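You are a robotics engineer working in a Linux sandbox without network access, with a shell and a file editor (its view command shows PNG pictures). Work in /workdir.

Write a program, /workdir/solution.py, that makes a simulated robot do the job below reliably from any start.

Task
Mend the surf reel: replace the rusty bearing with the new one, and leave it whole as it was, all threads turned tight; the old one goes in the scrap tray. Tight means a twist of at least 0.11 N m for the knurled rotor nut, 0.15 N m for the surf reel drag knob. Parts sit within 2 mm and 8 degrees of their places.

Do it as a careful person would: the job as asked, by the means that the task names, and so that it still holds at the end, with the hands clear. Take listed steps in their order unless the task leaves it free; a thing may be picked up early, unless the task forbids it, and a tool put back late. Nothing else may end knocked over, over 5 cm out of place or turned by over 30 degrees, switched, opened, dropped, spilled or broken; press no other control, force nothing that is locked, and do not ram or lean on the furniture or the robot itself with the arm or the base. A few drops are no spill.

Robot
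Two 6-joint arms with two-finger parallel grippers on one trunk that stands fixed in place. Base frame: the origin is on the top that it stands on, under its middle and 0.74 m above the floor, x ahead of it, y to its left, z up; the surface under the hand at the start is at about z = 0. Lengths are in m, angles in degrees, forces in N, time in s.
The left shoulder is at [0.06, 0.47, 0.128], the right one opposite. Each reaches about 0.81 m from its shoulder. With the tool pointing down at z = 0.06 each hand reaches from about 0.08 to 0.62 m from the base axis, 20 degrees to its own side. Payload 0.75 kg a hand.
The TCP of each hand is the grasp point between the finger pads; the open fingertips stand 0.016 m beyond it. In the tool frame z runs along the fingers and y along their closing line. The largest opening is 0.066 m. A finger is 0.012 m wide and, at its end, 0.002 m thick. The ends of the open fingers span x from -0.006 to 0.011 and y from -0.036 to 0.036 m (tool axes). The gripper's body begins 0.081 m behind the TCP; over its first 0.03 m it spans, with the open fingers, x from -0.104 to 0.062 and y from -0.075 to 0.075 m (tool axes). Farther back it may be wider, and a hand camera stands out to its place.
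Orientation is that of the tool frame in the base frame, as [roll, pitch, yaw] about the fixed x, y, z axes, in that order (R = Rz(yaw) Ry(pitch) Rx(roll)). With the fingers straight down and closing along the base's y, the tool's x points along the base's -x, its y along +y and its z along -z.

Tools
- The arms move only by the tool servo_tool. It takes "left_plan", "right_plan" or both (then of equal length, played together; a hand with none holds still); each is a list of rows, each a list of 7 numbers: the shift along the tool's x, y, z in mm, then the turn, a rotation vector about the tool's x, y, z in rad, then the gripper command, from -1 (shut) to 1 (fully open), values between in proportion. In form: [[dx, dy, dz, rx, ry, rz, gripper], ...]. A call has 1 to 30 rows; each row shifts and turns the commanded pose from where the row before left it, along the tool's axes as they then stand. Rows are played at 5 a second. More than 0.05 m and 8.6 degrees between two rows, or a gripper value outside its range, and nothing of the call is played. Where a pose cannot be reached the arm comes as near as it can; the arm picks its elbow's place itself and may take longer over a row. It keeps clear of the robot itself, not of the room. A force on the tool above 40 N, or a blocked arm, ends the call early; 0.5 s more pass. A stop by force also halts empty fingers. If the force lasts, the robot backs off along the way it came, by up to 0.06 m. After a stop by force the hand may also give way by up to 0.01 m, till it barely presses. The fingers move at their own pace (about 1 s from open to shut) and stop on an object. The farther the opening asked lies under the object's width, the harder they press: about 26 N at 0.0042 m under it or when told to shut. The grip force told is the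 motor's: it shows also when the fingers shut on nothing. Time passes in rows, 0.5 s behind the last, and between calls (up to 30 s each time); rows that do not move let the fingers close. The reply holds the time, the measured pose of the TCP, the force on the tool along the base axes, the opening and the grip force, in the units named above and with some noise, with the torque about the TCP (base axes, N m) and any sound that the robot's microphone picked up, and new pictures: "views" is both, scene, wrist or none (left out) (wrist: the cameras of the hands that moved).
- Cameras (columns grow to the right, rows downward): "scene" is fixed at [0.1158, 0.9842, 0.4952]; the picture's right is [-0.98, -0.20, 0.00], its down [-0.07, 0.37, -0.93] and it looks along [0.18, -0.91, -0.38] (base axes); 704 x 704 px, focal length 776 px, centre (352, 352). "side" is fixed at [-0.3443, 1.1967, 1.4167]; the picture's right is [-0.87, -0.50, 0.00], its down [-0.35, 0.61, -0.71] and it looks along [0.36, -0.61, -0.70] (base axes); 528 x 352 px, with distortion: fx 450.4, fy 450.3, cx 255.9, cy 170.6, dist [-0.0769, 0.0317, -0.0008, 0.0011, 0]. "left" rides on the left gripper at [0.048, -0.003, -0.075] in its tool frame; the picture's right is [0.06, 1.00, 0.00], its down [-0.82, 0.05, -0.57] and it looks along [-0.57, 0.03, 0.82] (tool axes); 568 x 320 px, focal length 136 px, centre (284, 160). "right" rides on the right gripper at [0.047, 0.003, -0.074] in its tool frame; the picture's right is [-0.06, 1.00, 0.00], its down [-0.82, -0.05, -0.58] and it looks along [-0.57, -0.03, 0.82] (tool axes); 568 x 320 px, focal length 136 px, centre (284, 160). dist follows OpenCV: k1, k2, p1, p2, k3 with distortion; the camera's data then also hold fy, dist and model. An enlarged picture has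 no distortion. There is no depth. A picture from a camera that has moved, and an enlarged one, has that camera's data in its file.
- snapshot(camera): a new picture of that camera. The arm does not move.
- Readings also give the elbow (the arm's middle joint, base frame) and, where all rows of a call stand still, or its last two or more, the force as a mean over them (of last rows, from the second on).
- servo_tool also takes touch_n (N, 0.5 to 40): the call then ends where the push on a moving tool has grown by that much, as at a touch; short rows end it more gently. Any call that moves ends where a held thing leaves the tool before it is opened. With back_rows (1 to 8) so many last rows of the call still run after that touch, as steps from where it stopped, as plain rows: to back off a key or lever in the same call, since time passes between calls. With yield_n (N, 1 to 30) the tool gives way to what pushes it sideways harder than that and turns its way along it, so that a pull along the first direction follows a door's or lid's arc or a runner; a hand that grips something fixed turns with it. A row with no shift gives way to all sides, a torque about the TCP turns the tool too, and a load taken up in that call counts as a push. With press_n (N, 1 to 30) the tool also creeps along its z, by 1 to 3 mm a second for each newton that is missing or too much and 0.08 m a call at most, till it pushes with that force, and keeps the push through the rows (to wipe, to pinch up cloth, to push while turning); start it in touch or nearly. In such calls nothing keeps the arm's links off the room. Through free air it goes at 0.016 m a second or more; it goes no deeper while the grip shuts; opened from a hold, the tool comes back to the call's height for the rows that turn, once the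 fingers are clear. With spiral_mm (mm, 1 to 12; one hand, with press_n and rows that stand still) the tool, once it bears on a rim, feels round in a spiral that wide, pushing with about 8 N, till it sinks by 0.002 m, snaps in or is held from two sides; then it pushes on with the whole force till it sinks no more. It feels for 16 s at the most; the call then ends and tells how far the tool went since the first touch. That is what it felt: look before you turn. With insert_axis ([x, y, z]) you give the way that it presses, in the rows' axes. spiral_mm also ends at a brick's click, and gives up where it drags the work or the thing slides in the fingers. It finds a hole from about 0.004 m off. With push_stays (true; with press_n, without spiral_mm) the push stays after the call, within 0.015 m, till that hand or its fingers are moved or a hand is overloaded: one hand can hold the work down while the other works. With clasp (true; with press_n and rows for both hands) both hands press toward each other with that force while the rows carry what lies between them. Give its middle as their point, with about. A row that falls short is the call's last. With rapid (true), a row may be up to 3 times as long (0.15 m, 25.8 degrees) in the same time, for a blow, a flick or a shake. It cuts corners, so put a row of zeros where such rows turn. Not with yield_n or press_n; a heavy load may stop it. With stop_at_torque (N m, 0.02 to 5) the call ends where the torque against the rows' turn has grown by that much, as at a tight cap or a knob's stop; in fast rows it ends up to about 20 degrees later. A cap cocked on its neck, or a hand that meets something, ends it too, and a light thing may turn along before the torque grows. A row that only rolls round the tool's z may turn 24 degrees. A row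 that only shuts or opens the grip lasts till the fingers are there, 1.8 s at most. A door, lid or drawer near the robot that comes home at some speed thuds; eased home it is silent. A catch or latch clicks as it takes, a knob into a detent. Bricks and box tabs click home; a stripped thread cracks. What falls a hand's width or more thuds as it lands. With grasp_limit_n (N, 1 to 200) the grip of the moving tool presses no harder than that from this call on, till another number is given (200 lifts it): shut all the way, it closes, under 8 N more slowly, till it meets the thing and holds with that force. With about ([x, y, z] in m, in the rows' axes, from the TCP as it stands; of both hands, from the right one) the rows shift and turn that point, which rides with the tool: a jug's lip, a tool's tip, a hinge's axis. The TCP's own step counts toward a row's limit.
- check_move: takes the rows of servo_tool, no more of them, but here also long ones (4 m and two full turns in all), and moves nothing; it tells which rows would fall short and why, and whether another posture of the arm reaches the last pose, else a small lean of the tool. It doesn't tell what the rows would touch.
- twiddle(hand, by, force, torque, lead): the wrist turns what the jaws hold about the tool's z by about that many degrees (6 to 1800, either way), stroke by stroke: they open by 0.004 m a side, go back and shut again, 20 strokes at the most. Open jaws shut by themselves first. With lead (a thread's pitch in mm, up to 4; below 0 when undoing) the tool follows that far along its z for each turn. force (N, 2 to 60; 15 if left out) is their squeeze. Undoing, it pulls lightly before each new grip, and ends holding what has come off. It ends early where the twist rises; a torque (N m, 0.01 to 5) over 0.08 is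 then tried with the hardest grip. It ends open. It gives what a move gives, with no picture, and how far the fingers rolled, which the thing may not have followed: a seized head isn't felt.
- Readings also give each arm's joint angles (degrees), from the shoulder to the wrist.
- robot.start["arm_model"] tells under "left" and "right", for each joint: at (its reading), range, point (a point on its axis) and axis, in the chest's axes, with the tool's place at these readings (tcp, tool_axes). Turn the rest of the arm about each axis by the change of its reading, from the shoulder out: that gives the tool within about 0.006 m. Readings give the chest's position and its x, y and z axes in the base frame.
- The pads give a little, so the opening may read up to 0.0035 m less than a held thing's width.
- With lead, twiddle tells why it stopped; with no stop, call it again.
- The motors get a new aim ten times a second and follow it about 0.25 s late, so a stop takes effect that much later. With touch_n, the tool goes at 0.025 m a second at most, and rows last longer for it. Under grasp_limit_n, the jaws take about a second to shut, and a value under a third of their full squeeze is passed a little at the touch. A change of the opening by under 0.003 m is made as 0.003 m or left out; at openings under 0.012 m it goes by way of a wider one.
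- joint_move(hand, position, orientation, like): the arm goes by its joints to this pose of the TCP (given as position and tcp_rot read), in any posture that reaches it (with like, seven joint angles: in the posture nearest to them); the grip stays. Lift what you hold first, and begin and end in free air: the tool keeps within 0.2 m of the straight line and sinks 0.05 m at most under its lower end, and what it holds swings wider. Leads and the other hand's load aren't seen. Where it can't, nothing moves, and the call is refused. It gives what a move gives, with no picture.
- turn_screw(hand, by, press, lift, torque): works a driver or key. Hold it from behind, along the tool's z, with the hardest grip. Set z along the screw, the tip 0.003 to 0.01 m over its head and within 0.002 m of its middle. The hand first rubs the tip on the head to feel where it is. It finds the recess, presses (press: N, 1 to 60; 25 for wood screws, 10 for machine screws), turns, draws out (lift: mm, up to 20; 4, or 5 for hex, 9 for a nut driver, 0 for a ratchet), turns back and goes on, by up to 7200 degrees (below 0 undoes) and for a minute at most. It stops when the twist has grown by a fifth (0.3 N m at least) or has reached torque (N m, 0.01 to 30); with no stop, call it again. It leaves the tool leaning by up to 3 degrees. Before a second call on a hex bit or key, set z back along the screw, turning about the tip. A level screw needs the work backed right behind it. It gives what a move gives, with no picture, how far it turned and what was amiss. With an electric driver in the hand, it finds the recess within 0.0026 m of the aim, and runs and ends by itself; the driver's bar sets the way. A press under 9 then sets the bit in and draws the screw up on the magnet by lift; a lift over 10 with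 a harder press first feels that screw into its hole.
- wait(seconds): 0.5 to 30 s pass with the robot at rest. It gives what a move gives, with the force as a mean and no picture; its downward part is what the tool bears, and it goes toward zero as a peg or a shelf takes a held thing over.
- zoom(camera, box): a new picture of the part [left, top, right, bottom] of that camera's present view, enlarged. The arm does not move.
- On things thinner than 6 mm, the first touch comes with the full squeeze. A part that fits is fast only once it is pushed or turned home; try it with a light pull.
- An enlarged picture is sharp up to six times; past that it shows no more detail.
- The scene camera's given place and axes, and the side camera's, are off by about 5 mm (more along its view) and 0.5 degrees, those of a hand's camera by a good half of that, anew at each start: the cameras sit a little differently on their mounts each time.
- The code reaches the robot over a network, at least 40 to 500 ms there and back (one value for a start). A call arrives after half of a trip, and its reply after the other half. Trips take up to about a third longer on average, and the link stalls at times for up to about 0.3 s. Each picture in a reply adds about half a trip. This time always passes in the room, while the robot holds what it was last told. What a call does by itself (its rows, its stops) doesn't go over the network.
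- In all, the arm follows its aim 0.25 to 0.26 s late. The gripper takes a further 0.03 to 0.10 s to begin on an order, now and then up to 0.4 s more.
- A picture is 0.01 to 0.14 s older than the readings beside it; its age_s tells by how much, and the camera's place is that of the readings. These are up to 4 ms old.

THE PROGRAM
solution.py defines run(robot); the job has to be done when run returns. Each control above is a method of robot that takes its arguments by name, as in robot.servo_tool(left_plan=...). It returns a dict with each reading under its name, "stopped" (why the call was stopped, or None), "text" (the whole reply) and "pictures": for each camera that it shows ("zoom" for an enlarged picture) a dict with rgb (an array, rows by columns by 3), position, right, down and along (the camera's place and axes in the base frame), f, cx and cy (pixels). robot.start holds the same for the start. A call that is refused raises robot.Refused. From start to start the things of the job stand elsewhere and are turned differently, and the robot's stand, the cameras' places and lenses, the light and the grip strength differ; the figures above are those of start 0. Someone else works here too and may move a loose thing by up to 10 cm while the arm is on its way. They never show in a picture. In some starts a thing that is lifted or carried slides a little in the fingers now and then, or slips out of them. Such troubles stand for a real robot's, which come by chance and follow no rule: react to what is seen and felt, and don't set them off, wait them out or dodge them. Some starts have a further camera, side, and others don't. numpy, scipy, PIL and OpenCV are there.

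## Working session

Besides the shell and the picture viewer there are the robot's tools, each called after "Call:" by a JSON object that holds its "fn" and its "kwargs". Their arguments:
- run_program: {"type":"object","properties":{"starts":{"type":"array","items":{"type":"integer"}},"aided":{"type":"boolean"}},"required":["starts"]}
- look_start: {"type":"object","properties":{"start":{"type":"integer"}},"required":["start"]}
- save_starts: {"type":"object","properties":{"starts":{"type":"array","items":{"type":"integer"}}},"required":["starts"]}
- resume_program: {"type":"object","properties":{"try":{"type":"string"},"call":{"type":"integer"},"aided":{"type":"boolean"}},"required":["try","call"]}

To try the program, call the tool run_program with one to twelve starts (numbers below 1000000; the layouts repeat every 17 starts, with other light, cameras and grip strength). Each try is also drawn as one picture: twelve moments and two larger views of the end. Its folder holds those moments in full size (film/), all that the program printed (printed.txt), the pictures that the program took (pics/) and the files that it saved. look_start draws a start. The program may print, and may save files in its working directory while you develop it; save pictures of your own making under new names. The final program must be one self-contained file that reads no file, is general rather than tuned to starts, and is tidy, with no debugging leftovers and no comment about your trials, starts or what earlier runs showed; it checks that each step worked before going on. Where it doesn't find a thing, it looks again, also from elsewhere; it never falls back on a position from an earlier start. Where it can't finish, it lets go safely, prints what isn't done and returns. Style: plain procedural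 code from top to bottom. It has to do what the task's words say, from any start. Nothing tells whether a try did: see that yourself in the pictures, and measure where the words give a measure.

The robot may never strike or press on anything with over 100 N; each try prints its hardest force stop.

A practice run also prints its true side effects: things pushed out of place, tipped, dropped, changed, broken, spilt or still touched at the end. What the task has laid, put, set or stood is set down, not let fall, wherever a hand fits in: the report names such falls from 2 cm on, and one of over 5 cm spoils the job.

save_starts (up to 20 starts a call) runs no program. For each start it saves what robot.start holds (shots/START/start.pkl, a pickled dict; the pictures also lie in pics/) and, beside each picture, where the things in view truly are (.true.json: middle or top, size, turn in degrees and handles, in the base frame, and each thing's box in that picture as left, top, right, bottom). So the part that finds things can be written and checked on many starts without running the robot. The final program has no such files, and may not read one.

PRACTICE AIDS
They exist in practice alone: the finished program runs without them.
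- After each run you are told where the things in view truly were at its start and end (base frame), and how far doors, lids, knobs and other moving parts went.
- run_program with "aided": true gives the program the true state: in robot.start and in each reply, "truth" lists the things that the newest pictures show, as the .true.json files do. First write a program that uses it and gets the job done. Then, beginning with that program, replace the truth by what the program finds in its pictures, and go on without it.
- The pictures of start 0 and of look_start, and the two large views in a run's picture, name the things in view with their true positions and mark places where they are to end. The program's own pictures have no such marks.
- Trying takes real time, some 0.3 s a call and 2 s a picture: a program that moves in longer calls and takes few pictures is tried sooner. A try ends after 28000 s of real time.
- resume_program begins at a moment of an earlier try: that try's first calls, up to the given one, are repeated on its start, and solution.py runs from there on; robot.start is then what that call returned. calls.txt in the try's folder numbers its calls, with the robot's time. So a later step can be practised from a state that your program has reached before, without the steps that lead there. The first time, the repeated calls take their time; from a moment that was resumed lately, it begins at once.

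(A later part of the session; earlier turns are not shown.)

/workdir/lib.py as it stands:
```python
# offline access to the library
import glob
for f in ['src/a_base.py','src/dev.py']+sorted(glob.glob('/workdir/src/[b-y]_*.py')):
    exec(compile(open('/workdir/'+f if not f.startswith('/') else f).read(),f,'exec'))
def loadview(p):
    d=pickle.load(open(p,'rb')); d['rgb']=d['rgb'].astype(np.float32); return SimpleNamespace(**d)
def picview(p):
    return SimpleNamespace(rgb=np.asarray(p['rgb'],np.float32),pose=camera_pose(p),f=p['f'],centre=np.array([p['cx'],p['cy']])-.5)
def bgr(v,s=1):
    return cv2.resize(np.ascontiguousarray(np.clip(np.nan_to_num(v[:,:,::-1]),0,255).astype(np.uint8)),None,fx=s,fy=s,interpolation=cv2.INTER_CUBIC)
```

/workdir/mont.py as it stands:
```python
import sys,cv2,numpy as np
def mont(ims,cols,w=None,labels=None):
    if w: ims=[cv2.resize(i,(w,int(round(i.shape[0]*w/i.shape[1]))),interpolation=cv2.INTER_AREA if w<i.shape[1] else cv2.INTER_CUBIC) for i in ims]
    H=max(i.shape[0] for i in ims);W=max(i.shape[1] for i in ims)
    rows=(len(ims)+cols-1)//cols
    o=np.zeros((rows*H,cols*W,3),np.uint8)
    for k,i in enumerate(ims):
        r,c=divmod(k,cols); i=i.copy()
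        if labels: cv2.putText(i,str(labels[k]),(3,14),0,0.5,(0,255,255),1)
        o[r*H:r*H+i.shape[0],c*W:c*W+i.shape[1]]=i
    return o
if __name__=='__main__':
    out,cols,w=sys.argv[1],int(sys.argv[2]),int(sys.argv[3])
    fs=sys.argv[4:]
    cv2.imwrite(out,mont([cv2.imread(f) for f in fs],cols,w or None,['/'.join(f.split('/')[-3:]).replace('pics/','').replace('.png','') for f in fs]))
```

```bash
cd /workdir && cat src/e_parts.py src/f_plan.py
```

```text
# ---------------------------------------------------------------- the parts

SHAFT_TOP, PINION_TOP = 168 * MM, 137 * MM
BAIL_HEIGHT = 58 * MM    # over the rotor's foot


def new_part(name, tint, face, rings, tight=0.0, thread=0, **sizes):
    """Sizes are in mm, heights from the part's foot.

    face: radius and height of a circle that has the tint. rings: round edges as radius, height, height of the
    foot of the wall under them, 1 or -1 as the channel is brighter outside or inside, and the channel.
    seat: the foot's height on the reel; gate: the same where the bore meets what it fits on; thread: the degrees
    that it takes to screw it on. hold: the fingertips' height on the part; ahead: its axis before the TCP;
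    width: what the opening reads when it is held.
    """
    sizes = {key: value * MM for key, value in {'pitch': 0, **sizes}.items()}
    return SimpleNamespace(
        name=name, tint=tint, face=np.array(face) * MM, tight=tight, thread=thread, wound=thread, state='reel', place=None,
        yaw=None, facing=None, leaning=False, first_height=None, misfit=False,
        rings=[(*(np.array(ring[:3]) * MM), *ring[3:]) for ring in rings], **sizes)


def reel_parts():
    brass, ruby = 0.5 * RED - BLUE, 0.35 * RED + BLUE - 1.35 * GREEN
    bearing = dict(seat=81, gate=137, height=9, radius=12, width=22.6, opening=34, hold=1.5, ahead=1.2)
    return SimpleNamespace(
        knob=new_part('drag knob', 'grey', (12, 7.7), [(16.34, 7.7, 7.7, -1, GREY)], tight=0.15, pitch=1, thread=1500,
                      seat=160, gate=168, height=18, radius=20, hold=11, width=6, opening=46, ahead=0.7),
        spool=new_part('spool', 'grey', (14, 41.8), [(19.9, 41.8, 41.8, 1, GREY), (28.93, 46, 46, -1, BLUE)],
                       seat=117.5, gate=144.5, height=48, radius=30, hold=37.5, width=56, opening=66, ahead=2),
        washer=new_part('shim washer', 'red', (6.6, 3.9), [(9.6, 3.9, 0, -1, ruby), (3.6, 3.9, 0, 1, ruby)],
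                        seat=137, gate=168, height=4, radius=10, hold=0, width=17.7, opening=30, ahead=3.2),
        nut=new_part('rotor nut', 'brass', (8.8, 10), [(12.4, 9.2, 0.8, -1, brass)], tight=0.11, pitch=1.25, thread=2170,
                     seat=124, gate=137, height=10, radius=13, hold=3.5, width=23.7, opening=33, ahead=0.7),
        rotor=new_part('rotor', 'grey', (15, 41.4), [(22.7, 41.4, 41.4, -1, RED)],
                       seat=82, gate=129, height=64, radius=56, hold=27, width=46.8, opening=55, ahead=2.5),
        old=new_part('rusty bearing', 'grey', (8.9, 8.7), [(10.4, 8.7, 8.7, 1, RED - BLUE), (7.4, 8.7, 8.7, -1, RED - BLUE)],
                     **bearing),
        new=new_part('new bearing', 'blue', (9, 8.7), [(10.5, 8.7, 8.7, 1, RED - BLUE), (7.5, 8.7, 8.7, -1, RED - BLUE)],
                     **bearing))


def ring_heights(ring, outward, eye):
    """A ring's edge shows at the foot of its wall where the wall faces the eye."""
    radius, top, foot, sign, _ = ring
    return np.where(sign * (eye @ outward.T - radius) < 0, foot, top)


def likeness(view, part, places):
    """How much the picture looks like the part standing at each of the places, from 0 to 1."""
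    outward = circle(16)
    face = places[:, None] + part.face[0] * outward + part.face[1] * UP
    scores = tinted(colours(view, project(view, face)), part.tint).mean(1)
    likely = scores > 0.3
    steps = []
    for ring in part.rings:
        radius, _, _, sign, channel = ring
        rim = places[likely, None] + ring_heights(ring, outward, view.pose[:3, 3] - places[likely])[..., None] * UP
        outer, inner = (colours(view, project(view, rim + (radius + side * 1.3 * MM) * outward)) @ channel for side in (1, -1))
        steps.append(np.tanh(np.nan_to_num(sign * (outer - inner)) / 25).mean(1))
    scores[likely] *= np.mean(steps, 0) if likely.any() else 0
    return scores * likely


def fit_part(view, part, place, depth, pivot=None):
    """The part's foot, its tilt about the pivot axis and the share of its rings that is seen there."""
    outline = []
    for ring in part.rings:
        count = min(48, int(5 * ring[0] / MM))
        outline.append(ring_edge(np.zeros(3), ring[0], count, *ring[3:]))
        outline[-1][:, 2] = ring_heights(ring, circle(count), view.pose[:3, 3] - place)
    outline = np.vstack(outline)
    top = part.face[1] * UP
    pivot = np.zeros(3) if pivot is None else pivot

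    def pose(step):
        return frame(place + top + step[:3], turned(step[3] * pivot)) @ frame(-top)

    scale = view.f * MM / carry(inverse(view.pose), place + top)[2]    # pixels in a mm
    step, good, _ = fit_outline(view, outline, lambda s: inverse(pose(s)) @ view.pose, [3 * MM, 3 * MM, depth, 0.03],
                                np.maximum(scale * np.array([1.8, 1.2, 0.7, 0.5]), 3), slack=max(1, 0.25 * scale))
    draw(view, outline, inverse(pose(step)) @ view.pose, good, part.name.split()[-1])  # DEV
    return pose(step)[:3, 3], np.degrees(step[3]), good.mean()


def grid_round(middle, radius, step, heights=(0.0,)):
    ticks = np.arange(-round(radius / step), round(radius / step) + 1) * step
    places = np.stack(np.meshgrid(ticks, ticks, heights), -1).reshape(-1, 3)
    return middle + places[np.linalg.norm(places[:, :2], axis=1) <= radius + 1e-6]


def around(part, place, margin=0.0):
    """Points that a picture of the part has to show."""
    return place + part.face[1] * UP + (part.radius + margin) * circle(8)


def measure(view, part, places, depth=3 * MM, pivot=None, least=0.45):
    """Where among the places the part stands, and its tilt; None if it isn't there."""
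    scores = likeness(view, part, places)
    if scores.max() < 0.45 * least:
        log('no', part.name, getattr(view, 'n', 0), scores.max().round(2))  # DEV
        return None
    place, tilt, share = fit_part(view, part, places[scores.argmax()], depth, pivot)
    log('measure', part.name, getattr(view, 'n', 0), 'like %.2f share %.2f' % (scores.max(), share), (place / MM).round(1), round(tilt, 1))  # DEV
    return SimpleNamespace(place=place, tilt=tilt) if share >= least else None


def wing_heading(view, place):
    """The direction of the knob's wing, the darkest line across it."""
    angles = np.arange(0, 180, 1.0)
    lines = np.array([[along, across, 17] for along in np.linspace(-14, 14, 15) for across in (-1, 0, 1)]) * MM
    points = place + np.array([lines @ yawed(angle).T for angle in angles])
    shade = np.nanmean(np.log(colours(view, project(view, points)) @ GREY + 8), 1)
    return heading(np.maximum(shade.min() + 0.35 * np.ptp(shade) - shade, 0) @ circle(180)) / 2


def bail_heading(view, place):
    """The direction from the rotor's axis to the middle of its gold bail, or None."""
    outward = circle(180)
    points = place + BAIL_HEIGHT * UP + np.arange(40, 58, 0.6)[None, :, None] * MM * outward[:, None]
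    gold = tinted(colours(view, project(view, points)), 'brass').sum(1) >= 2
    under = np.array([np.roll(gold, 38 - middle)[:77].sum() for middle in range(180)])
    log('bail', under.max(), gold.sum(), round(heading((under == under.max()) @ outward), 1))  # DEV
    return heading((under == under.max()) @ outward) if under.max() > 45 else None


def reel_in(view, middle):
    """The foot of the reel's shaft, from the bright lip of its spool, or None."""
    places = grid_round(np.r_[middle[:2], 164 * MM], 0.15, 2.5 * MM)
    lip, inside, outside = (colours(view, project(view, places[:, None] + radius * MM * circle(16))) @ BLUE
                            for radius in (26.3, 19, 34))
    scores = np.tanh(np.nan_to_num(lip - np.maximum(inside, outside)) / 40).mean(1)
    log('reel', view.n, np.sort(scores)[[-1, -30]].round(2), places[scores.argmax()])  # DEV
    return places[scores.argmax()] * [1, 1, 0] if scores.max() > 0.55 else None


def tray_in(view, middle):
    """The pose of the scrap tray, x along its length, or None."""
    rgb, points = plan_view(view, np.r_[middle[:2], 0.02], 0.32, 2 * MM)
    red = cv2.morphologyEx(tinted(rgb, 'red').astype(np.uint8), cv2.MORPH_CLOSE, np.ones((3, 3)))
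    for contour in cv2.findContours(red, cv2.RETR_EXTERNAL, cv2.CHAIN_APPROX_SIMPLE)[0]:
        corners = points[0, 0, :2] + cv2.boxPoints(cv2.minAreaRect(contour))[:, ::-1] * 2 * MM
        short, long = sorted(np.diff(corners[:3], axis=0), key=np.linalg.norm)
        if 0.075 < np.linalg.norm(short) < 0.105 and 0.1 < np.linalg.norm(long) < 0.135:
            log('tray', view.n, corners.mean(0), np.linalg.norm([short, long], axis=1), round(heading(long)))  # DEV
            return frame([*corners.mean(0), 0], yawed(heading(long)))
    return None


# ---------------------------------------------------------------- room to move

TRAVEL, HIGH, TALL = 0.245, 0.34, 0.27    # TCP heights for going across, and the height taken for big unknown things
CELL = 0.01
MAP = np.stack(np.meshgrid(np.arange(-0.1, 0.8, CELL), np.arange(-0.8, 0.8, CELL), [0.0], indexing='ij'), -1)[:, :, 0]
TRAY_HALF, TRAY_FLOOR = (55 * MM, 42.5 * MM), 4 * MM
PAD_MIDDLE = 3.4 * MM
STAND_BARS = np.array([    # from x, y to x, y, radius and top: body, shaft, stem, post, axle, crank and its grip
    [0, 0, 0, 0, 25, 90], [0, 0, 0, 0, 6, 168], [15, 0, 108, 0, 12, 112], [122, 0, 122, 0, 20, 140],
    [0, 30, 0, -42, 9, 73], [0, -42, -46, -55, 7, 93], [-47, -58, -49, -90, 14, 106]]) * MM


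def block(pose, half=(0, 0), radius=0.0, top=0.0):
    """An obstacle: a box with rounded corners that stands on the table."""
    return SimpleNamespace(into=inverse(pose), half=half, radius=radius, top=top)


def distance_to(obstacle, points):
    """The level distance from the obstacle's side, 0 or less over it."""
    return np.linalg.norm(np.maximum(np.abs(carry(obstacle.into, points)[..., :2]) - obstacle.half, 0), axis=-1) - obstacle.radius


def plate_block(job):
    return block(job.stand @ frame([*PLATE.mean(0), 0]), np.ptp(PLATE, axis=0) / 2, 0, PLATE_TOP + 2 * MM)


def part_blocks(job, but):
    return [block(frame(part.place), radius=part.radius, top=part.place[2] + part.height)
            for part in vars(job.parts).values() if part is not but and part.state in ('reel', 'table')]


def obstacles(job, but=None):
    blocks = [block(frame(), radius=0.055, top=0.075), block(frame(), radius=0.025, top=1), plate_block(job)]
    for x0, y0, x1, y1, radius, top in STAND_BARS:
        bar = frame([(x0 + x1) / 2, (y0 + y1) / 2, 0], yawed(heading([x1 - x0, y1 - y0])))
        blocks.append(block(job.stand @ bar, (np.hypot(x1 - x0, y1 - y0) / 2, 0), radius, top))
    if job.tray is not None:
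        length, width = TRAY_HALF
        blocks += [block(job.tray @ frame([side * length, 0, 0]), (0, width), 2 * MM, 24 * MM) for side in (-1, 1)]
        blocks += [block(job.tray @ frame([0, side * width, 0]), (length, 0), 2 * MM, 24 * MM) for side in (-1, 1)]
    return blocks + part_blocks(job, but)


def in_tray(job, points):
    return distance_to(block(job.tray, TRAY_HALF), points) <= 0 if job.tray is not None else np.zeros(points.shape[:-1], bool)


def on_map(layer, points):
    cells = np.clip(np.round((points[..., :2] - MAP[0, 0, :2]) / CELL).astype(int), 0, np.array(layer.shape) - 1)
    return layer[cells[..., 0], cells[..., 1]]


def distances(cells):
    return cv2.distanceTransform((~cells).astype(np.uint8), cv2.DIST_L2, 5) * CELL - CELL / 2


def bare_cells(view):
    """The cells of the map where the picture shows the table, above the fingers."""
    pixels = project(view, MAP)
    return tinted(colours(view, pixels), 'wood') & (pixels[..., 1] < project(view, carry(view.tool, [8 * MM, 0, TIP]))[1] - 4)


def draw_map(job, bare):
    """Big patches that are neither table nor something known count as tall."""
    known = np.min([distance_to(obstacle, MAP) for obstacle in obstacles(job)], 0) < 0.025
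    unknown = ~bare & ~known & ~in_tray(job, MAP) & (MAP[..., 0] > 0.08)
    tall = cv2.morphologyEx(unknown.astype(np.uint8), cv2.MORPH_OPEN, np.ones((5, 5))) > 0
    job.to_tall, job.to_clutter = distances(tall), distances(~bare)
    cv2.imwrite('map.png', cv2.resize(np.dstack([known, bare, tall]).astype(np.uint8)[::-1, ::-1] * 200, None, fx=5, fy=5, interpolation=0))  # DEV


def lattice(*ranges):
    ticks = [np.linspace(low, high, int((high - low) / 14) + 2) for low, high in ranges]
    return np.stack(np.meshgrid(*ticks), -1).reshape(-1, 3) * MM


def gripper_points(width):
    """Points all over the hand, in the tool's frame: rail, housing, camera, wrist and fingers."""
    body = [lattice((-35, 35), (-76, 76), (-108, -78)), lattice((-106, -25), (-26, 26), (-138, -82)),
            lattice((35, 64), (-12, 12), (-92, -64)), lattice((-35, 35), (-35, 35), (-230, -120))]
    corners = [([x0, side * (width / MM / 2 + y0), 16], [x1, side * (width / MM / 2 + y1), -40])
               for side in (-1, 1) for x0, x1 in ((-1.5, -22), (3.4, 3), (8.3, 28)) for y0, y1 in ((0, 0), (2, 28))]
    return np.vstack(body + [np.linspace(tip, root, 7) * MM for tip, root in corners])


def clearance(job, points, but):
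    """How far sets of points keep from everything known."""
    least = np.maximum(on_map(job.to_tall, points), points[..., 2] - TALL)
    for obstacle in obstacles(job, but):
        least = np.minimum(least, np.maximum(distance_to(obstacle, points), points[..., 2] - obstacle.top))
    return least.min(-1)


def hover(part, pose):
    """Where the tool waits before it goes down to the pose."""
    return shifted(pose @ frame([0, 0, -15 * MM]), (part.height - part.hold + 10 * MM) * UP)


def room_for(job, hand, part, pose):
    """The clearance of hand and forearm at the pose and above it; -1 if the arm can't take it."""
    joints = posture_for(hand, pose) if stretch(hand, pose) < REACH - 4 * MM else None
    if joints is None or (np.abs(joints - hand.limits.mean(1)) > np.ptp(hand.limits, axis=1) / 2 - np.radians(6)).any():
        return -1
    pivots = forward(hand, joints)[2]
    forearm = (np.linspace(pivots[2], pivots[4], 20)[:, None] + 0.025 * circle(6) - 0.03 * UP).reshape(-1, 3)
    points = gripper_points(part.opening)
    return clearance(job, np.r_[carry(pose, points), carry(hover(part, pose), points), forearm], part)


def best_pose(job, hand, part, choices, least):
    """Of the choices (pose, yaw, lean), the one with room enough that is nearest to the way the hand works."""
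    choices = [choice for choice in choices if stretch(hand, choice[0]) < REACH]
    if not choices:
        return None
    points = gripper_points(part.opening)
    rooms = clearance(job, np.array([carry(pose, points) for pose, _, _ in choices]), part)
    costs = np.array([abs(lean) * MM + abs(wrapped(yaw - working_yaw(job, hand))) / 30 * MM for _, yaw, lean in choices])
    for index in np.argsort(costs - np.minimum(rooms, 20 * MM)):
        if rooms[index] >= least and room_for(job, hand, part, choices[index][0]) >= least:
            return choices[index]
    return None


def working_yaw(job, hand):
    """The tool's yaw at the reel: across the stand, looking away from the hand's own side."""
    return heading(job.stand[:3, 0]) + (90 if hand.name == 'right' else -90)


def leaning(yaw, lean):
    return downward(yaw) @ turned([0, np.radians(lean), 0])


def grip_pose(part, place, yaw, lean=0):
    tips = place + (part.hold + 4.9 * MM * abs(np.sin(np.radians(lean)))) * UP
    return frame(tips, leaning(yaw, lean)) @ frame([-(PAD_MIDDLE if lean else part.ahead), 0, -TIP])


def plan_grip(job, hand, part, place, leans, least=6 * MM):
    yaws = range(0, 360, 15) if part.yaw is None or place is not part.place else (part.yaw, part.yaw + 180)
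    return best_pose(job, hand, part, [(grip_pose(part, place, yaw, lean), yaw, lean) for yaw in yaws for lean in leans], least)


def plan_release(job, hand, part, place, leans=(0,), least=12 * MM):
    return best_pose(job, hand, part, [(frame(place, leaning(yaw, lean)) @ inverse(hand.hold), yaw, lean)
                                       for yaw in range(0, 360, 15) for lean in leans], least)


def free_spot(job, hand, part, taker):
    """A bare place near the reel where the hand can set the part down and the taker can take it upright."""
    spots = MAP.reshape(-1, 3)
    space = np.minimum(job.to_clutter.ravel() + 5 * MM, np.min([distance_to(obstacle, spots) for obstacle in obstacles(job, part)], 0))
    for other in part_blocks(job, part):
        space = np.minimum(space, distance_to(other, spots) - 15 * MM)
    if job.parts.new.state == 'table' and part is not job.parts.new:
        space = np.minimum(space, np.linalg.norm(spots - job.parts.new.place, axis=1) - 70 * MM)
    reaches = np.array([np.linalg.norm((spots - arm.pivots[1])[:, :2], axis=1) for arm in (hand, taker)])
    fit = (space > part.radius + 20 * MM) & (spots[:, 0] > 0.13) & (reaches.min(0) > 0.22) & (reaches[1] < 0.575)
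    costs = np.linalg.norm(spots - job.stand[:3, 3], axis=1) + 2 * np.maximum(reaches - 0.45, 0).sum(0)
    for spot in spots[fit][np.argsort(costs[fit])][:400:2]:
        plan = plan_release(job, hand, part, spot)
        if plan and plan_grip(job, taker, part, spot, (0,), 12 * MM):
            return spot, plan[0]
    raise GiveUp('there is no room on the table for the ' + part.name)


def travel(job, hand, goal):
    """Go up, across and down to the goal."""
    start = tool_pose(hand)
    way = gap(start, within_reach(hand, goal))
    if np.linalg.norm(way[:2]) > 8 * MM or np.linalg.norm(way[3:]) > np.radians(10):
        height = HIGH if on_map(job.to_tall, np.linspace(start[:3, 3], goal[:3, 3], 30)).min() < 0.13 else TRAVEL
        if start[2, 3] < height - 0.01:
            move(hand, shifted(start, (height - start[2, 3]) * UP), 0.025, 0)
        if goal[2, 3] < height - 0.01:
            move(hand, shifted(goal, (height - goal[2, 3]) * UP))
    move(hand, goal, 0.025)
```

```bash
cd /workdir && cat src/g_look.py src/dev.py
```

```text
# ---------------------------------------------------------------- finding things

LOOKOUT = 0.205    # the TCP's height for a look at the shaft


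def new_job(robot):
    right, left = new_hand(robot, 'right'), new_hand(robot, 'left')
    job = SimpleNamespace(right=right, left=left, active=left, worker=right, parts=reel_parts(), stand=None, tray=None,
                          axis=None, axis_marks=[], bail=None, to_tall=np.zeros(MAP.shape[:2]), to_clutter=None)
    job.parts.new.state = 'lost'
    return job


def park(job, hand):
    travel(job, hand, frame([0.3, hand.pivots[1, 1], HIGH], downward(0)))


def viewpoint(hand, middle, height):
    """The place nearest to above the middle where the hand is at ease."""
    shoulder, side = hand.pivots[1] * [1, 1, 0], np.sign(hand.pivots[1, 1])
    out = np.array([max(middle[0], 0.16), side * np.clip(side * middle[1], -0.15, 0.7), 0]) - shoulder
    return shoulder + out * np.clip(np.linalg.norm(out), 0.22, 0.49) / np.linalg.norm(out) + height * UP


def search(job, hand, near, sight, name):
    """Look for something from above, first where it is expected and then farther round."""
    for middle in near * [1, 1, 0] + np.r_[np.zeros((1, 3)), 0.17 * circle(6), 0.32 * circle(10)]:
        eye = viewpoint(hand, middle, TRAVEL)
        if middle[0] < 0 or np.linalg.norm((eye - middle)[:2]) > 0.3:
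            continue
        eye[2] = HIGH if on_map(job.to_tall, eye) < 0.13 else TRAVEL
        for turn in (0, 120, -120):
            try:
                travel(job, hand, frame(eye, downward(heading(eye - hand.pivots[1]) + turn)))
            except Setback:
                if hand.load and not holding(hand):
                    raise
                continue
            found = sight(look(hand, middle + 0.14 * circle(8) if job.stand is not None else None), middle)
            if found is not None:
                return found
    raise GiveUp('the %s is not to be found' % name)


def prepare(job, hand):
    """Open the hand and find how its camera sits."""
    set_width(hand, FULL_WIDTH)
    for shift in (0, 0.05, 0.1):
        travel(job, hand, frame([0.3, hand.pivots[1, 1] - np.sign(hand.pivots[1, 1]) * shift, HIGH], downward(0)))
        if calibrate_mount(hand):
            return
    raise GiveUp('the %s camera does not show the fingers' % hand.name)


def sight_stand(job, hand, rough, yaws):
    """A view of the stand from above, and the camera's pose in the stand's frame."""
    tops = [reel_top_outline()] if job.parts.knob.state == 'reel' else []
    for turn in (180, 90, -90, 0):
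        goal = frame(viewpoint(hand, carry(rough, [0.03, 0, 0]), 0.26), downward(heading(rough[:3, 0]) + turn))
        travel(job, hand, goal)
        settle(hand, goal, 4 * MM, 6 * MM, 2)
        view, camera = first_sight(hand, rough, yaws, tops)
        if camera is not None:
            return view, camera
    raise Setback('the %s hand cannot make out the stand' % hand.name)


def employ(job, hand):
    """Make this the hand that moves, with the other one out of the way."""
    if job.active is not hand:
        park(job, job.active)
        job.active = hand
        set_width(hand, FULL_WIDTH)
    if job.stand is not None and not hand.located:
        prepare(job, hand)
        view, camera = sight_stand(job, hand, job.stand, [heading(job.stand[:3, 0])])
        if not adopt(hand, view, job.stand @ camera):
            raise Setback('the %s hand does not know where it is' % hand.name)
        log('offsets', hand.name, np.degrees(hand.offsets).round(2))  # DEV


def to_lookout(job):
    hand = job.worker
    employ(job, hand)
    goal = frame(job.axis + LOOKOUT * UP, downward(working_yaw(job, hand)))
    travel(job, hand, goal)
    settle(hand, goal, 1.2 * MM, 2 * MM, 1)


def find_reel(job):
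    """Find the stand, choose the hand that works at it and correct that hand's pose there."""
    job.stand, job.left.located = None, False
    employ(job, job.right)
    prepare(job, job.right)
    rough = frame(search(job, job.right, np.array([0.26, -0.08, 0]), reel_in, 'reel'))
    seen = [(job.right, *sight_stand(job, job.right, rough, range(0, 360, 4)))]
    stand = place_stand(*seen[0])
    if stretch(job.right, frame(stand[:3, 3] + 0.225 * UP, downward(0))) > REACH:
        employ(job, job.left)
        prepare(job, job.left)
        seen.append((job.left, *sight_stand(job, job.left, stand, [heading(stand[:3, 0])])))
        stand = place_stand(*seen[1])
    for hand, view, camera in seen:
        adopt(hand, view, stand @ camera)
        log('offsets', hand.name, np.degrees(hand.offsets).round(2))  # DEV
    job.stand, job.axis, job.worker = stand, stand[:3, 3], seen[-1][0]
    for part in vars(job.parts).values():
        part.place = job.axis + part.seat * UP
    for _ in range(2):
        to_lookout(job)
        if not locate(job.worker, stand, [reel_top_outline()]):
            raise Setback('the stand is not where it seemed to be')
    log('stand', stand[:3, 3], heading(stand[:3, 0]), job.worker.name, np.degrees(job.worker.offsets).round(2))  # DEV


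def loose_part_in(job, part, view, middle, radius):
    """Where on the table, the plate or the tray the picture shows the part, or None."""
    places = grid_round(middle * [1, 1, 0], radius, 2 * MM)
    places[:, 2] = np.where(distance_to(plate_block(job), places) <= 0, PLATE_TOP, TRAY_FLOOR * in_tray(job, places))
    free = np.linalg.norm((places - job.axis)[:, :2], axis=1) > 0.025
    for other in part_blocks(job, part):
        free &= (distance_to(other, places) > -0.5 * other.radius) | (other.top > 0.08)
    seen = measure(view, part, places[free], depth=2 * MM, least=0.6)
    return seen and seen.place


def survey(job):
    """Look all round from above the reel, for bare table, the tray and the new bearing."""
    hand, new, bare = job.worker, job.parts.new, np.zeros(MAP.shape[:2], bool)
    ahead = heading(job.axis - hand.pivots[1])
    for turn in range(150, -151, -50):
        move(hand, frame(job.axis + TRAVEL * UP, downward(ahead + turn)))
        view = look(hand)
        bare |= bare_cells(view)
        if job.tray is None:
            job.tray = tray_in(view, job.axis)
        if new.state == 'lost':
            strip = carry(tool_pose(hand), [[x, y, TRAVEL] for x in (-0.08, 0.1) for y in (-0.25, 0.25)])
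            place = loose_part_in(job, new, look(hand, strip), job.axis, 0.3)
            if place is not None:
                new.state, new.place = 'table', place
    draw_map(job, bare)
    if job.tray is None:
        job.tray = search(job, hand, job.axis, tray_in, 'scrap tray')
    if new.state == 'lost':
        find_on_table(job, new)
    draw_map(job, bare)


def find_on_table(job, part):
    if job.active.load is None and job.active.located:
        employ(job, min((job.active, job.right, job.left), key=lambda hand: max(
            np.linalg.norm((part.place - hand.pivots[1])[:2]), 0.62)))
    set_width(job.active, FULL_WIDTH)
    part.place = search(job, job.active, part.place, lambda view, middle: loose_part_in(job, part, view, middle, 0.15), part.name)
    part.state, part.wound = 'table', 0


def inspect(job, hand, part, places):
    """Measure the part among the places, and which way it faces where that matters; False if it isn't there."""
    view = look(hand, np.vstack([around(part, corner, 4 * MM) for corner in (places.min(0), places.max(0))]))
    seen = measure(view, part, places)
    if seen is None:
        return False
    part.place = seen.place
    if part is job.parts.knob:
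        part.yaw = wing_heading(view, part.place)
    if part is job.parts.rotor:
        bail = bail_heading(look(hand, part.place + BAIL_HEIGHT * UP + 0.06 * circle(8)), part.place)
        part.yaw = part.yaw if bail is None else bail - 90
    return True


def look_at_shaft(job, part):
    """Whether the part is on the shaft, at whatever height."""
    to_lookout(job)
    heights = np.arange(part.seat - 3 * MM, part.gate + 3 * MM, 2 * MM)
    return inspect(job, job.worker, part, grid_round(job.axis, 2 * MM, 1 * MM, heights))


def whereabouts(job, part):
    """Find a part again that is not where it was."""
    near = part.place
    if near[2] > 0.05 and np.linalg.norm((near - job.axis)[:2]) < 0.03:
        employ(job, job.worker)
        set_width(job.worker, part.opening)
        if look_at_shaft(job, part):
            part.state = 'reel'
            return
    find_on_table(job, part)


# DEV helpers
import pickle, os
np.set_printoptions(precision=4, suppress=True, linewidth=170)
DEV = SimpleNamespace(n=0, robot=None, clock=0, views=[])
def log(*a):
    print(*a, flush=True)
def keep(hand, view):
    DEV.n += 1; view.n = DEV.n
    if DEV.robot is not None:
        os.makedirs('views', exist_ok=True)
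        d = dict(view.__dict__); d['rgb'] = np.round(view.rgb).astype(np.uint8); d.update(hand=hand.name, width=hand.width, mount=hand.mount, offsets=hand.offsets)
        pickle.dump(d, open('views/%03d.pkl' % DEV.n, 'wb'))
    return view
def draw(view, outline, camera, good, tag):
    im = np.ascontiguousarray(view.rgb[:, :, ::-1]).astype(np.uint8)
    for u, g in zip(project(view, outline[:, :3], camera), good):
        if np.abs(u).max() < 5000: cv2.circle(im, tuple(int(k) for k in u * 16), 12, (0, 255, 0) if g else (0, 0, 255), -1, cv2.LINE_AA, 4)
    os.makedirs('fits', exist_ok=True); cv2.imwrite('fits/%03d_%s.jpg' % (getattr(view, 'n', 0), tag), im)
def truth(reply, name):
    T = reply['truth']; T = T['things'] if isinstance(T, dict) else T
    return next((t for t in T if t['name'] == name), None)
def show(tag, hand):
    r = hand.reply; h = hand.name; T = tool_pose(hand)
    log(tag, 't', r['clock'], 'p', (T[:3, 3] / MM).round(1), 'tilt', np.degrees(T[:2, 2]).round(1), 'yaw', round(heading(T[:3, 1]) - 90, 1), 'F', r[h + '_wrist_force'], 'T', r[h + '_ft_torque'], 'w', r[h + '_grip_width'], r[h + '_finger_force'], r['stopped'] or '', extra(r))
def extra(r):
    return [l for l in r['text'].split('\n') if not l.startswith(('left_', 'right_', 'clock', 'chest', 'left joints', 'right joints'))]
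def save_state(name, **k):
    def strip(v):
        return SimpleNamespace(**{a: b for a, b in v.__dict__.items() if a not in ('robot', 'reply')}) if hasattr(v, 'robot') else v
    pickle.dump({a: strip(b) for a, b in k.items()}, open(name + '.pkl', 'wb'))
def load_state(robot, path):
    d = pickle.load(open('/workdir/runs/' + path + '.pkl', 'rb'))
    for v in d.values():
        if hasattr(v, 'told_mount'):
            v.robot = robot; note(v, robot.start)
    return d
def scene_zoom(robot, point, half=0.06, camera='scene'):
    c = DEV.scene; d = np.array(point) - c['position']; z = d @ c['along']
    u, v, k = c['cx'] + c['f'] * (d @ c['right']) / z, c['cy'] + c['f'] * (d @ c['down']) / z, c['f'] * half / z
    return robot.zoom(camera='scene', box=[int(max(0, u - k)), int(max(0, v - k)), int(min(704, u + k)), int(min(704, v + k))])


def tr(robot,stand,names,z=.17,half=.04):
    zz=scene_zoom(robot,carry(stand,[0,0,z]),half)
    for n in names:
        t=truth(zz,n); log('   ',n,t and (t['centre'],t['size'],t['yaw'],t['tilt'],t['foot_top_z']))
    return zz
def resume(robot,path,start):
    DEV.robot=robot; DEV.scene=pickle.load(open('/workdir/shots/%d/start.pkl'%start,'rb'))['pictures']['scene']
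    d=load_state(robot,path)
    for v in d.values():
        if hasattr(v,'told_mount') and not hasattr(v,'first_picture'): v.first_picture=pickle.load(open('/workdir/shots/%d/start.pkl'%start,'rb'))['pictures'][v.name]
    return d
def go(h,g,stride=.035,**k):
    move(h,g,stride); settle(h,g,**k)
def alltruth(zz):
    for t in zz['truth']:
        if t.get('centre') and t['centre'][1]<.5: log('     T',t['name'],t.get('centre'),t.get('size'),t.get('yaw'),t.get('tilt'),t.get('foot_top_z'))
def roll0(h,deg,rise=0,step=24,**o):
    n=int(np.ceil(abs(deg)/step))
    return play(h,[[0,0,-rise/MM/n,0,0,np.radians(deg/n),h.grip]]*n,**o)
def putdown0(h,spot,z,width,yaw=0):
    go(h,frame(spot+[0,0,.23],downward(yaw)),across=2*MM,height=4*MM)
    go(h,frame(spot+[0,0,z+.012],downward(yaw)),across=1*MM)
    for dz in (.006,.003,.001,-.001,-.003,-.005):
        move(h,frame(spot+[0,0,z+dz],downward(yaw)),.004,rest=2); show('down',h)
        if h.reply[h.name+'_wrist_force'][2]>5: break
    set_width(h,width); move(h,frame(spot+[0,0,z+.03],downward(yaw)),.01); look(h,spot+.03*circle(8))
    go(h,frame(spot+[0,0,.23],downward(yaw)),across=2*MM,height=4*MM)
def dev_start(robot):
    import time
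    DEV.robot = robot; DEV.scene = robot.start['pictures']['scene']; DEV.t0 = time.time()
def dev_step(job, name):
    import time
    h = job.active
    log('=== %s   t=%.0f real=%.0f view=%d' % (name, max(job.left.reply['clock'], job.right.reply['clock']), time.time() - DEV.t0, DEV.n))
    if 'truth' in h.robot.start and job.stand is not None:
        for t in h.robot.snapshot(camera=h.name).get('truth', []):
            if t.get('centre') and t['centre'][1] < .5 and t['name'] != 'leaflet': log('     T', t['name'], t['centre'], t.get('yaw'), t.get('tilt'))
```

```bash
cd /workdir && cat src/h_work.py; cat t.py
```

```text
# ---------------------------------------------------------------- handling

WRIST_END = 165    # degrees
FLAT = 12 * MM     # parts lower than this are taken with the fingertips on the table


def shut(hand, part, place):
    """Grip the part that stands at the place."""
    set_width(hand, 0)
    show('shut on ' + part.name, hand)  # DEV
    if abs(hand.width - part.width) > 2 * MM:
        set_width(hand, part.opening)
        raise Setback('the fingers did not close on the ' + part.name)
    hand.load, hand.hold = part, inverse(tool_pose(hand)) @ frame(place, downward(tool_yaw(hand)))


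def let_go(hand):
    part, hand.load = hand.load, None
    set_width(hand, part.opening)


def rise(hand, height, stride=8 * MM):
    pose = tool_pose(hand)
    if height > pose[2, 3]:
        move(hand, shifted(pose, (height - pose[2, 3]) * UP), stride)


def foot_of(hand):
    return carry(tool_pose(hand), hand.hold[:3, 3])


def fitting_yaw(part, yaw):
    return yaw if part.yaw is None else yaw + wrapped(part.yaw - yaw, 180)


def pick_up(job, part, taker):
    """Take a part from the table, if it can be done upright then with the taker."""
    other = job.left if taker is job.right else job.right
    for hand, leans in ((taker, (0,)), (other, (0,)), (taker, (-15, 15, -30, 30)), (other, (-15, 15, -30, 30))):
        plan = plan_grip(job, hand, part, part.place, leans)
        if plan:
            break
    else:
        raise GiveUp('no hand can get at the ' + part.name)
    pose, yaw, lean = plan
    log('PICK', part.name, hand.name, part.place, yaw, lean, room_for(job, hand, part, pose))  # DEV
    employ(job, hand)
    set_width(hand, part.opening)
    travel(job, hand, hover(part, pose))
    settle(hand, hover(part, pose), 2 * MM, 3 * MM, 1.2)
    if not inspect(job, hand, part, grid_round(part.place, 15 * MM, 1.5 * MM, np.array([-4, 0, 4]) * MM)):
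        part.state = 'lost'
        raise Setback('the %s is not where it was' % part.name)
    pose = grip_pose(part, part.place, fitting_yaw(part, yaw), lean)
    if abs(fitting_yaw(part, yaw) - yaw) > 20 or room_for(job, hand, part, pose) < 3 * MM:
        raise Setback('the %s has to be taken another way' % part.name)
    settle(hand, hover(part, pose), 1.2 * MM, 4 * MM, 1.2)
    near = shifted(pose, 3.5 * MM * UP) if part.height < FLAT else pose
    move(hand, near, 6 * MM)
    settle(hand, near, 0.6 * MM, 1.2 * MM, 1)
    if part.height < FLAT:
        slide(hand, shifted(pose, -9 * MM * UP))
        relax(hand)
        part.place = np.r_[part.place[:2], carry(tool_pose(hand), [[-1.5 * MM, 0, TIP], [8.3 * MM, 0, TIP]])[:, 2].min()]
    shut(hand, part, part.place)
    part.state, part.leaning = 'held', bool(lean)
    part.facing = None if part.yaw is None else part.yaw - tool_yaw(hand)
    rise(hand, tool_pose(hand)[2, 3] + 20 * MM, 5 * MM)


def set_down(job, part, spot, pose):
    """Lower the held part till it stands, let go and see that it stays."""
    hand, above = job.active, shifted(pose, 22 * MM * UP)
    log('SET DOWN', part.name, hand.name, spot)  # DEV
    travel(job, hand, above)
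    settle(hand, above, 2 * MM, 3 * MM, 1)
    landed = not slide(hand, shifted(pose, -14 * MM * UP), 2 * MM)
    relax(hand)
    if not landed or foot_of(hand)[2] > spot[2] + 13 * MM:
        job.to_clutter = np.minimum(job.to_clutter, np.linalg.norm(MAP - spot, axis=-1) - part.radius)
        raise Setback('the %s did not come to stand on the table' % part.name)
    part.state, part.place = 'table', np.r_[foot_of(hand)[:2], spot[2]]
    part.yaw = None if part.yaw is None else tool_yaw(hand) + part.facing
    let_go(hand)
    move(hand, hover(part, tool_pose(hand)), 7 * MM)
    if not inspect(job, hand, part, grid_round(part.place, 12 * MM, 1.5 * MM, np.array([-4, 0, 4]) * MM)):
        part.state = 'lost'
        raise Setback('the %s did not stay where it was put' % part.name)


def put_aside(job, part, taker):
    set_down(job, part, *free_spot(job, job.active, part, taker))


def take_upright(job, part, taker):
    """Get the part into the taker's hand, handing it over by way of the table if need be."""
    for _ in range(3):
        if part.state == 'table':
            pick_up(job, part, taker)
        if job.active is taker and not part.leaning:
            return
        put_aside(job, part, taker)
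    raise Setback('the %s cannot be taken upright' % part.name)


# ---------------------------------------------------------------- work at the shaft

def thread_foot(part):
    return part.seat + np.clip(part.thread - part.wound, 0, part.thread) / 360 * part.pitch


def grip_on_shaft(job, part):
    """Look at the part on the shaft and take hold of it."""
    hand = job.worker
    employ(job, hand)
    set_width(hand, part.opening)
    if not look_at_shaft(job, part):
        part.state = 'lost'
        raise Setback('the %s is not on the shaft' % part.name)
    if part.first_height is None:
        part.first_height = part.place[2]
        if part not in (job.parts.washer, job.parts.nut):
            job.axis_marks.append(part.place * [1, 1, 0])
            job.axis = np.mean(job.axis_marks, 0)
        if part is job.parts.rotor:
            job.bail = part.yaw
        if part is job.parts.old:
            job.parts.new.first_height = part.first_height
    height = part.place[2] - part.first_height + part.seat
    part.place = job.axis + (thread_foot(part) if abs(height - thread_foot(part)) < 3 * MM else height) * UP
    pose = grip_pose(part, part.place, fitting_yaw(part, working_yaw(job, hand)))
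    move(hand, shifted(pose, (min(LOOKOUT, pose[2, 3] + part.height + 4 * MM - part.hold) - pose[2, 3]) * UP), 10 * MM)
    settle(hand, shifted(pose, (tool_pose(hand)[2, 3] - pose[2, 3]) * UP), 1 * MM, 3 * MM, 1)
    move(hand, shifted(pose, 1 * MM * UP), 5 * MM)
    settle(hand, pose, 0.6 * MM, 0.8 * MM, tries=6)
    shut(hand, part, part.place)
    part.facing = None if part.yaw is None else part.yaw - tool_yaw(hand)


def turn_part(hand, part, degrees, **options):
    """Turn the held part along its thread; False if the twist ended it early."""
    before, start = thread_foot(part), wrist_angle(hand)
    part.wound += degrees
    sink, part.wound = before - thread_foot(part), part.wound - degrees
    whole = roll(hand, degrees, sink, **options)
    part.wound += wrist_angle(hand) - start
    return whole


def grip_anew(job, part, sense):
    """Open, wind the wrist back against the sense of the turning, and shut again."""
    hand, period = job.worker, 10 if part.yaw is None else 180
    let_go(hand)
    back = (WRIST_END + 2 + sense * wrist_angle(hand)) // period * period
    if back > 0:
        roll(hand, -sense * back)
    part.place = job.axis + thread_foot(part) * UP
    settle(hand, grip_pose(part, part.place, tool_yaw(hand)), 1.2 * MM, 1.2 * MM, 1.2, 4)
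    shut(hand, part, part.place)


def comes_free(hand):
    """A light pull tells whether the part is off its thread."""
    before, sent, way = tool_pose(hand), hand.sent, hand.way
    move(hand, shifted(before, 6 * MM * UP), 2 * MM, 2)
    show('tug', hand)  # DEV
    if tool_pose(hand)[2, 3] - before[2, 3] > 3.5 * MM:
        return True
    hand.way = way
    command(hand, [sent])
    return False


def unscrew(job, part):
    hand = job.worker
    while not (part.wound < 0 and comes_free(hand)):
        if part.wound < -1100:
            part.wound = 0
            raise Setback('the %s does not come off its thread' % part.name)
        if wrist_angle(hand) < 60 - WRIST_END:
            grip_anew(job, part, -1)
        turn_part(hand, part, -WRIST_END - wrist_angle(hand))
        show('unscrew %.0f' % part.wound, hand)  # DEV
    part.wound = 0


def lift_off(job, part):
    """Take the part off the shaft."""
    hand = job.worker
    grip_on_shaft(job, part)
    if part.thread:
        unscrew(job, part)
    if part in (job.parts.old, job.parts.new):
        clear = shifted(tool_pose(hand), max(part.gate + 5 * MM - foot_of(hand)[2], 4 * MM) * UP)
        if not slide(hand, clear, 2.5 * MM, 12, 10 * MM, wiggle=23):
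            raise Setback('the %s is stuck' % part.name)
    rise(hand, tool_pose(hand)[2, 3] + SHAFT_TOP + 10 * MM - foot_of(hand)[2], 5 * MM)
    if foot_of(hand)[2] < SHAFT_TOP + 3 * MM:
        raise Setback('the %s does not come off the shaft' % part.name)
    part.state, part.leaning, part.misfit = 'held', False, False


def measure_hold(hand, part):
    """See how the part sits in the fingers."""
    view = look(hand, around(part, foot_of(hand), 8 * MM) if part.radius < 0.04 else foot_of(hand) + part.face[1] * UP + 0.032 * circle(8))
    places = grid_round(foot_of(hand), 6 * MM, 1 * MM, np.arange(-6, 5, 2) * MM)
    seen = measure(view, part, places, 2 * MM, view.tool[:3, 1], 0.3)
    if seen is None or abs(seen.tilt) > 4.5:
        raise Setback('the %s sits askew in the fingers' % part.name)
    foot = carry(inverse(view.tool), seen.place)
    log('hold', part.name, (foot / MM).round(1), 'expected', (hand.hold[:3, 3] / MM).round(1), 'tilt', round(seen.tilt, 1))  # DEV
    if abs(foot[0] - part.ahead) > 4 * MM:
        raise Setback('the %s has slid in the fingers' % part.name)
    hand.hold = frame(foot)


def thread_on(job, part):
    """Put the held part over the shaft and lower it as far as it goes without turning."""
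    hand = job.worker
    yaw = job.bail - part.facing if part is job.parts.rotor else working_yaw(job, hand)

    def over_axis(height, offset=0.0):
        return frame(job.axis + offset + height * UP, downward(yaw)) @ frame(-hand.hold[:3, 3])

    travel(job, hand, over_axis(SHAFT_TOP + 14 * MM))
    measure_hold(hand, part)
    settle(hand, over_axis(SHAFT_TOP + 6 * MM), 0.8 * MM)
    if part.gate < SHAFT_TOP and not slide(hand, over_axis(part.gate + 5 * MM), 4 * MM, 7, 6 * MM):
        raise Setback('the %s does not go over the shaft' % part.name)
    for offset in np.r_[np.zeros((2, 3)), 1 * MM * circle(4), 1.8 * MM * circle(6)]:
        settle(hand, over_axis(part.gate + 2.5 * MM, offset), 0.4 * MM, 1 * MM)
        slide(hand, over_axis(part.gate - 6 * MM, offset), 1.2 * MM)
        log('gate', part.name, offset / MM, (foot_of(hand) - job.axis) / MM)  # DEV
        if foot_of(hand)[2] < part.gate - (2 if part is job.parts.knob else 3) * MM:
            break
        move(hand, over_axis(part.gate + 5 * MM, offset), 3 * MM)
        measure_hold(hand, part)
    else:
        raise Setback('the %s does not go on' % part.name)
    part.state, part.wound = 'reel', 0
    down = shifted(tool_pose(hand), (part.seat - 6 * MM - foot_of(hand)[2]) * UP)
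    if part is job.parts.new:
        slide(hand, down, 2.5 * MM, 8, 6 * MM, wiggle=23)
    elif not part.thread:
        slide(hand, down, 2.5 * MM, 6)
    part.place = foot_of(hand)
    relax(hand)
    log('down', part.name, (foot_of(hand) - job.axis) / MM)  # DEV
    if part.thread:
        turn_part(hand, part, min(70, WRIST_END - wrist_angle(hand)), stop_at_torque=0.2)
    else:
        let_go(hand)


def press_home(job, part):
    """Press the bearing down on its seat with both fingertips."""
    hand = job.worker
    rise(hand, part.place[2] + part.height + TIP + 10 * MM)
    set_width(hand, 17 * MM)

    def tips_at(height):
        return frame(job.axis + height * UP, downward(working_yaw(job, hand))) @ frame([-PAD_MIDDLE, 0, -TIP])

    travel(job, hand, tips_at(part.place[2] + part.height + 6 * MM))
    settle(hand, tips_at(part.place[2] + part.height + 5 * MM), 0.6 * MM)
    slide(hand, tips_at(part.seat + part.height - 12 * MM), 2 * MM, 14, 9 * MM)
    part.place = job.axis + (tool_pose(hand)[2, 3] - TIP - part.height) * UP
    log('pressed', part.place / MM)  # DEV
    relax(hand)
    rise(hand, LOOKOUT)
    set_width(hand, part.opening)


def twist_felt(hand, count):
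    twists = [hand.reply[hand.name + '_ft_torque'][2]]
    for _ in range(count - 1):
        play(hand, still(hand))
        twists.append(hand.reply[hand.name + '_ft_torque'][2])
    log('      twists', twists)  # DEV
    return np.mean(twists)


def screw_on(job, part):
    """Run the part down its thread, then tighten it step by step, feeling the twist beyond the wrist's own drag."""
    hand, drags, strained, wary = job.worker, [0.04], 0, 0
    if hand.load is None:
        grip_on_shaft(job, part)
    else:
        grip_anew(job, part, 1)
    while part.wound < part.thread + 720:
        if wrist_angle(hand) > WRIST_END - 15:
            grip_anew(job, part, 1)
        free_run = min(WRIST_END - wrist_angle(hand), part.thread - 150 - part.wound)
        if wary <= 0 and free_run > 15:
            if turn_part(hand, part, free_run, stop_at_torque=0.16):
                drags.append(twist_felt(hand, 2))
                show('screw %.0f' % part.wound, hand)  # DEV
                continue
            wary = 20
        step = 4 if wary > 0 else 14
        turn_part(hand, part, step)
        twist, wary = twist_felt(hand, 1) - np.median(drags), wary - step
        if twist > 0.06:
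            twist = twist_felt(hand, 4) - np.median(drags)
        log('   tighten %.0f: %.3f' % (part.wound, twist), 'drag %.3f' % np.median(drags), 'z %.1f' % (tool_pose(hand)[2, 3] / MM))  # DEV
        if twist > 0.05:
            strained, wary = strained + step, 16
        if twist > part.tight * (1.45 if strained < 100 else 1.15):
            let_go(hand)
            return
    part.misfit = True
    raise Setback('the %s does not get tight' % part.name)


def check_seated(job, part):
    if not look_at_shaft(job, part):
        part.state = 'lost'
        raise Setback('the %s is not on the shaft' % part.name)
    part.misfit = abs(part.place[2] - part.first_height) > (3 if part.height < FLAT else 2) * MM
    log('SEATED', part.name, (part.place - job.axis) / MM, part.first_height / MM, part.yaw, part.wound)  # DEV
    if part.misfit:
        raise Setback('the %s does not sit as it did' % part.name)


# ---------------------------------------------------------------- the job

def take_off(job, part):
    if part.state == 'reel':
        lift_off(job, part)
    if part.state == 'held':
        put_aside(job, part, job.worker)


def scrap(job, part):
    """Take the part off the reel and lay it in the scrap tray."""
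    if part.state == 'reel':
        lift_off(job, part)
    for _ in range(3):
        if part.state == 'table' and in_tray(job, part.place):
            return
        nearer = min((job.right, job.left), key=lambda hand: np.linalg.norm(job.tray[:3, 3] - hand.pivots[1]))
        if part.state == 'table':
            pick_up(job, part, nearer)
        hand = job.active
        plan = plan_release(job, hand, part, job.tray[:3, 3] + TRAY_FLOOR * UP, (0, -15, 15), 6 * MM)
        if plan:
            job.tray = search(job, hand, job.tray[:3, 3], tray_in, 'scrap tray')
            plan = plan_release(job, hand, part, job.tray[:3, 3] + TRAY_FLOOR * UP, (0, -15, 15), 6 * MM)
        if plan:
            set_down(job, part, job.tray[:3, 3] + TRAY_FLOOR * UP, plan[0])
            job.tray = search(job, hand, job.tray[:3, 3], tray_in, 'scrap tray')
        else:
            put_aside(job, part, nearer)
    raise Setback('the %s is not in the tray' % part.name)


def put_on(job, part):
    if part.state == 'reel' and part.misfit:
        take_off(job, part)
    if part.state != 'reel':
        take_upright(job, part, job.worker)
        thread_on(job, part)
    if part.thread:
        screw_on(job, part)
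    if part is job.parts.new:
        press_home(job, part)
    rise(job.worker, LOOKOUT)
    check_seated(job, part)


def square_up(job, part):
    """Turn the rotor so that its bail stands as it did."""
    check_seated(job, part)
    if abs(wrapped(part.yaw - job.bail)) > 4:
        grip_on_shaft(job, part)
        roll(job.worker, wrapped(part.yaw - job.bail))
        relax(job.worker)
        let_go(job.worker)
        rise(job.worker, LOOKOUT)
        check_seated(job, part)


def clear_hand(job):
    """After a setback: leave on the reel what is on the reel, set down what is held, and lift the hand."""
    hand, part = job.active, job.active.load
    if part and not holding(hand):
        part.state, part.place = 'lost', foot_of(hand)
    if part and part.state != 'held':
        hand.load = None
        relax(hand)
        set_width(hand, part.opening)
    rise(hand, TRAVEL)
    if hand.load:
        put_aside(job, part, job.worker)


def persist(job, step, *part):
    for attempt in range(8):
        try:
            if attempt:
                clear_hand(job)
            if part and part[0].state == 'lost':
                whereabouts(job, *part)
            return step(job, *part)
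        except Setback as setback:
            print('Trying again:', setback)
    raise GiveUp('it went wrong too often')


def run(robot):
    dev_start(robot)  # DEV
    job = new_job(robot)
    parts = job.parts
    stack = [parts.knob, parts.spool, parts.washer, parts.nut, parts.rotor]
    steps = ([('find the reel', find_reel), ('look round', survey)]
             + [('take off the ' + part.name, take_off, part) for part in stack]
             + [('scrap the rusty bearing', scrap, parts.old)]
             + [('put on the ' + part.name, put_on, part) for part in (parts.new, parts.rotor, parts.nut)]
             + [('square up the rotor', square_up, parts.rotor)]
             + [('put on the ' + part.name, put_on, part) for part in (parts.washer, parts.spool, parts.knob)])
    try:
        while steps:
            dev_step(job, steps[0][0])  # DEV
            persist(job, *steps[0][1:])
            steps.pop(0)
        print('The reel is mended.')
    except GiveUp as reason:
        print('Giving up: %s. Not done: %s.' % (reason, ', '.join(step[0] for step in steps)))
    dev_step(job, 'end')  # DEV
    for _ in range(3):
        try:
            clear_hand(job)
            park(job, job.active)
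            return
        except (Setback, GiveUp) as reason:
            print('While clearing the hand:', reason)
exec(open('lib.py').read())
import shutil,time; shutil.rmtree('fits',ignore_errors=True)
log=lambda *a:None
def fit(view,camera,tops,reaches,sp):
    plate=plate_outline(camera[:3,3]); outline=np.vstack([plate]+tops)
    step,good,_=fit_outline(view,outline,lambda s:nudged(camera,s),[sp*MM]*3+[sp*.004]*3,reaches)
    return nudged(camera,step),good,len(plate)
cams={}
for n in (3,4,5,6):
    v=loadview('runs/030_start3/views/%03d.pkl'%n); v.n=n
    st=match_plate(v,np.array([.2775,-.09,0]),range(-20,20,4)); cam=inverse(st)@v.pose
    for k in range(5):
        cam,good,m=fit(v,cam,[],(10,8,6,4,3,3) if k==0 else (6,4,3,3),40)
        R=(st@cam)[:3,:3]@v.pose[:3,:3].T; print(n,k,good[:48].sum(),good[48:].sum(),np.degrees(turn_of(R)).round(2))
    cam,good,m=fit(v,cam,[reel_top_outline()],(8,6,4,3,3),20); R=(st@cam)[:3,:3]@v.pose[:3,:3].T; print(' tops',good[:48].sum(),good[48:m].sum(),good[m:].sum(),np.degrees(turn_of(R)).round(2))
    cams[n]=(v,cam)
ims=[]
for n,(v,cam) in cams.items():
    v.pose=cam; rgb,_=plan_view(v,np.array([.122,0,.14]),.03,.0002); im=bgr(rgb)
    for r in (10,15,20): cv2.circle(im,(150,150),r*5,(0,255,0),1)
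    ims.append(im)
cv2.imwrite('v/a.png',np.hstack(ims))
```

```bash
cd /workdir && ls runs/030_start3/fits | head; python3 mont.py v/a.png 2 700 shots/3/pics/*scene.png shots/3/pics/*right.png shots/3/pics/*left.png runs/030_start3/fits/001_mount.jpg 2>&1 | tail -2; ls shots/3/pics shots/3
```

```text
001_mount.jpg
003_stand.jpg
004_stand.jpg
005_stand.jpg
006_stand.jpg
007_mount.jpg
008_mount.jpg
010_stand.jpg
011_stand.jpg
012_stand.jpg
shots/3:
pics
start.pkl

shots/3/pics:
000_left.json
000_left.png
000_left.true.json
000_right.json
000_right.png
000_right.true.json
000_scene.json
000_scene.png
000_scene.true.json
000_side.json
000_side.png
000_side.true.json
```

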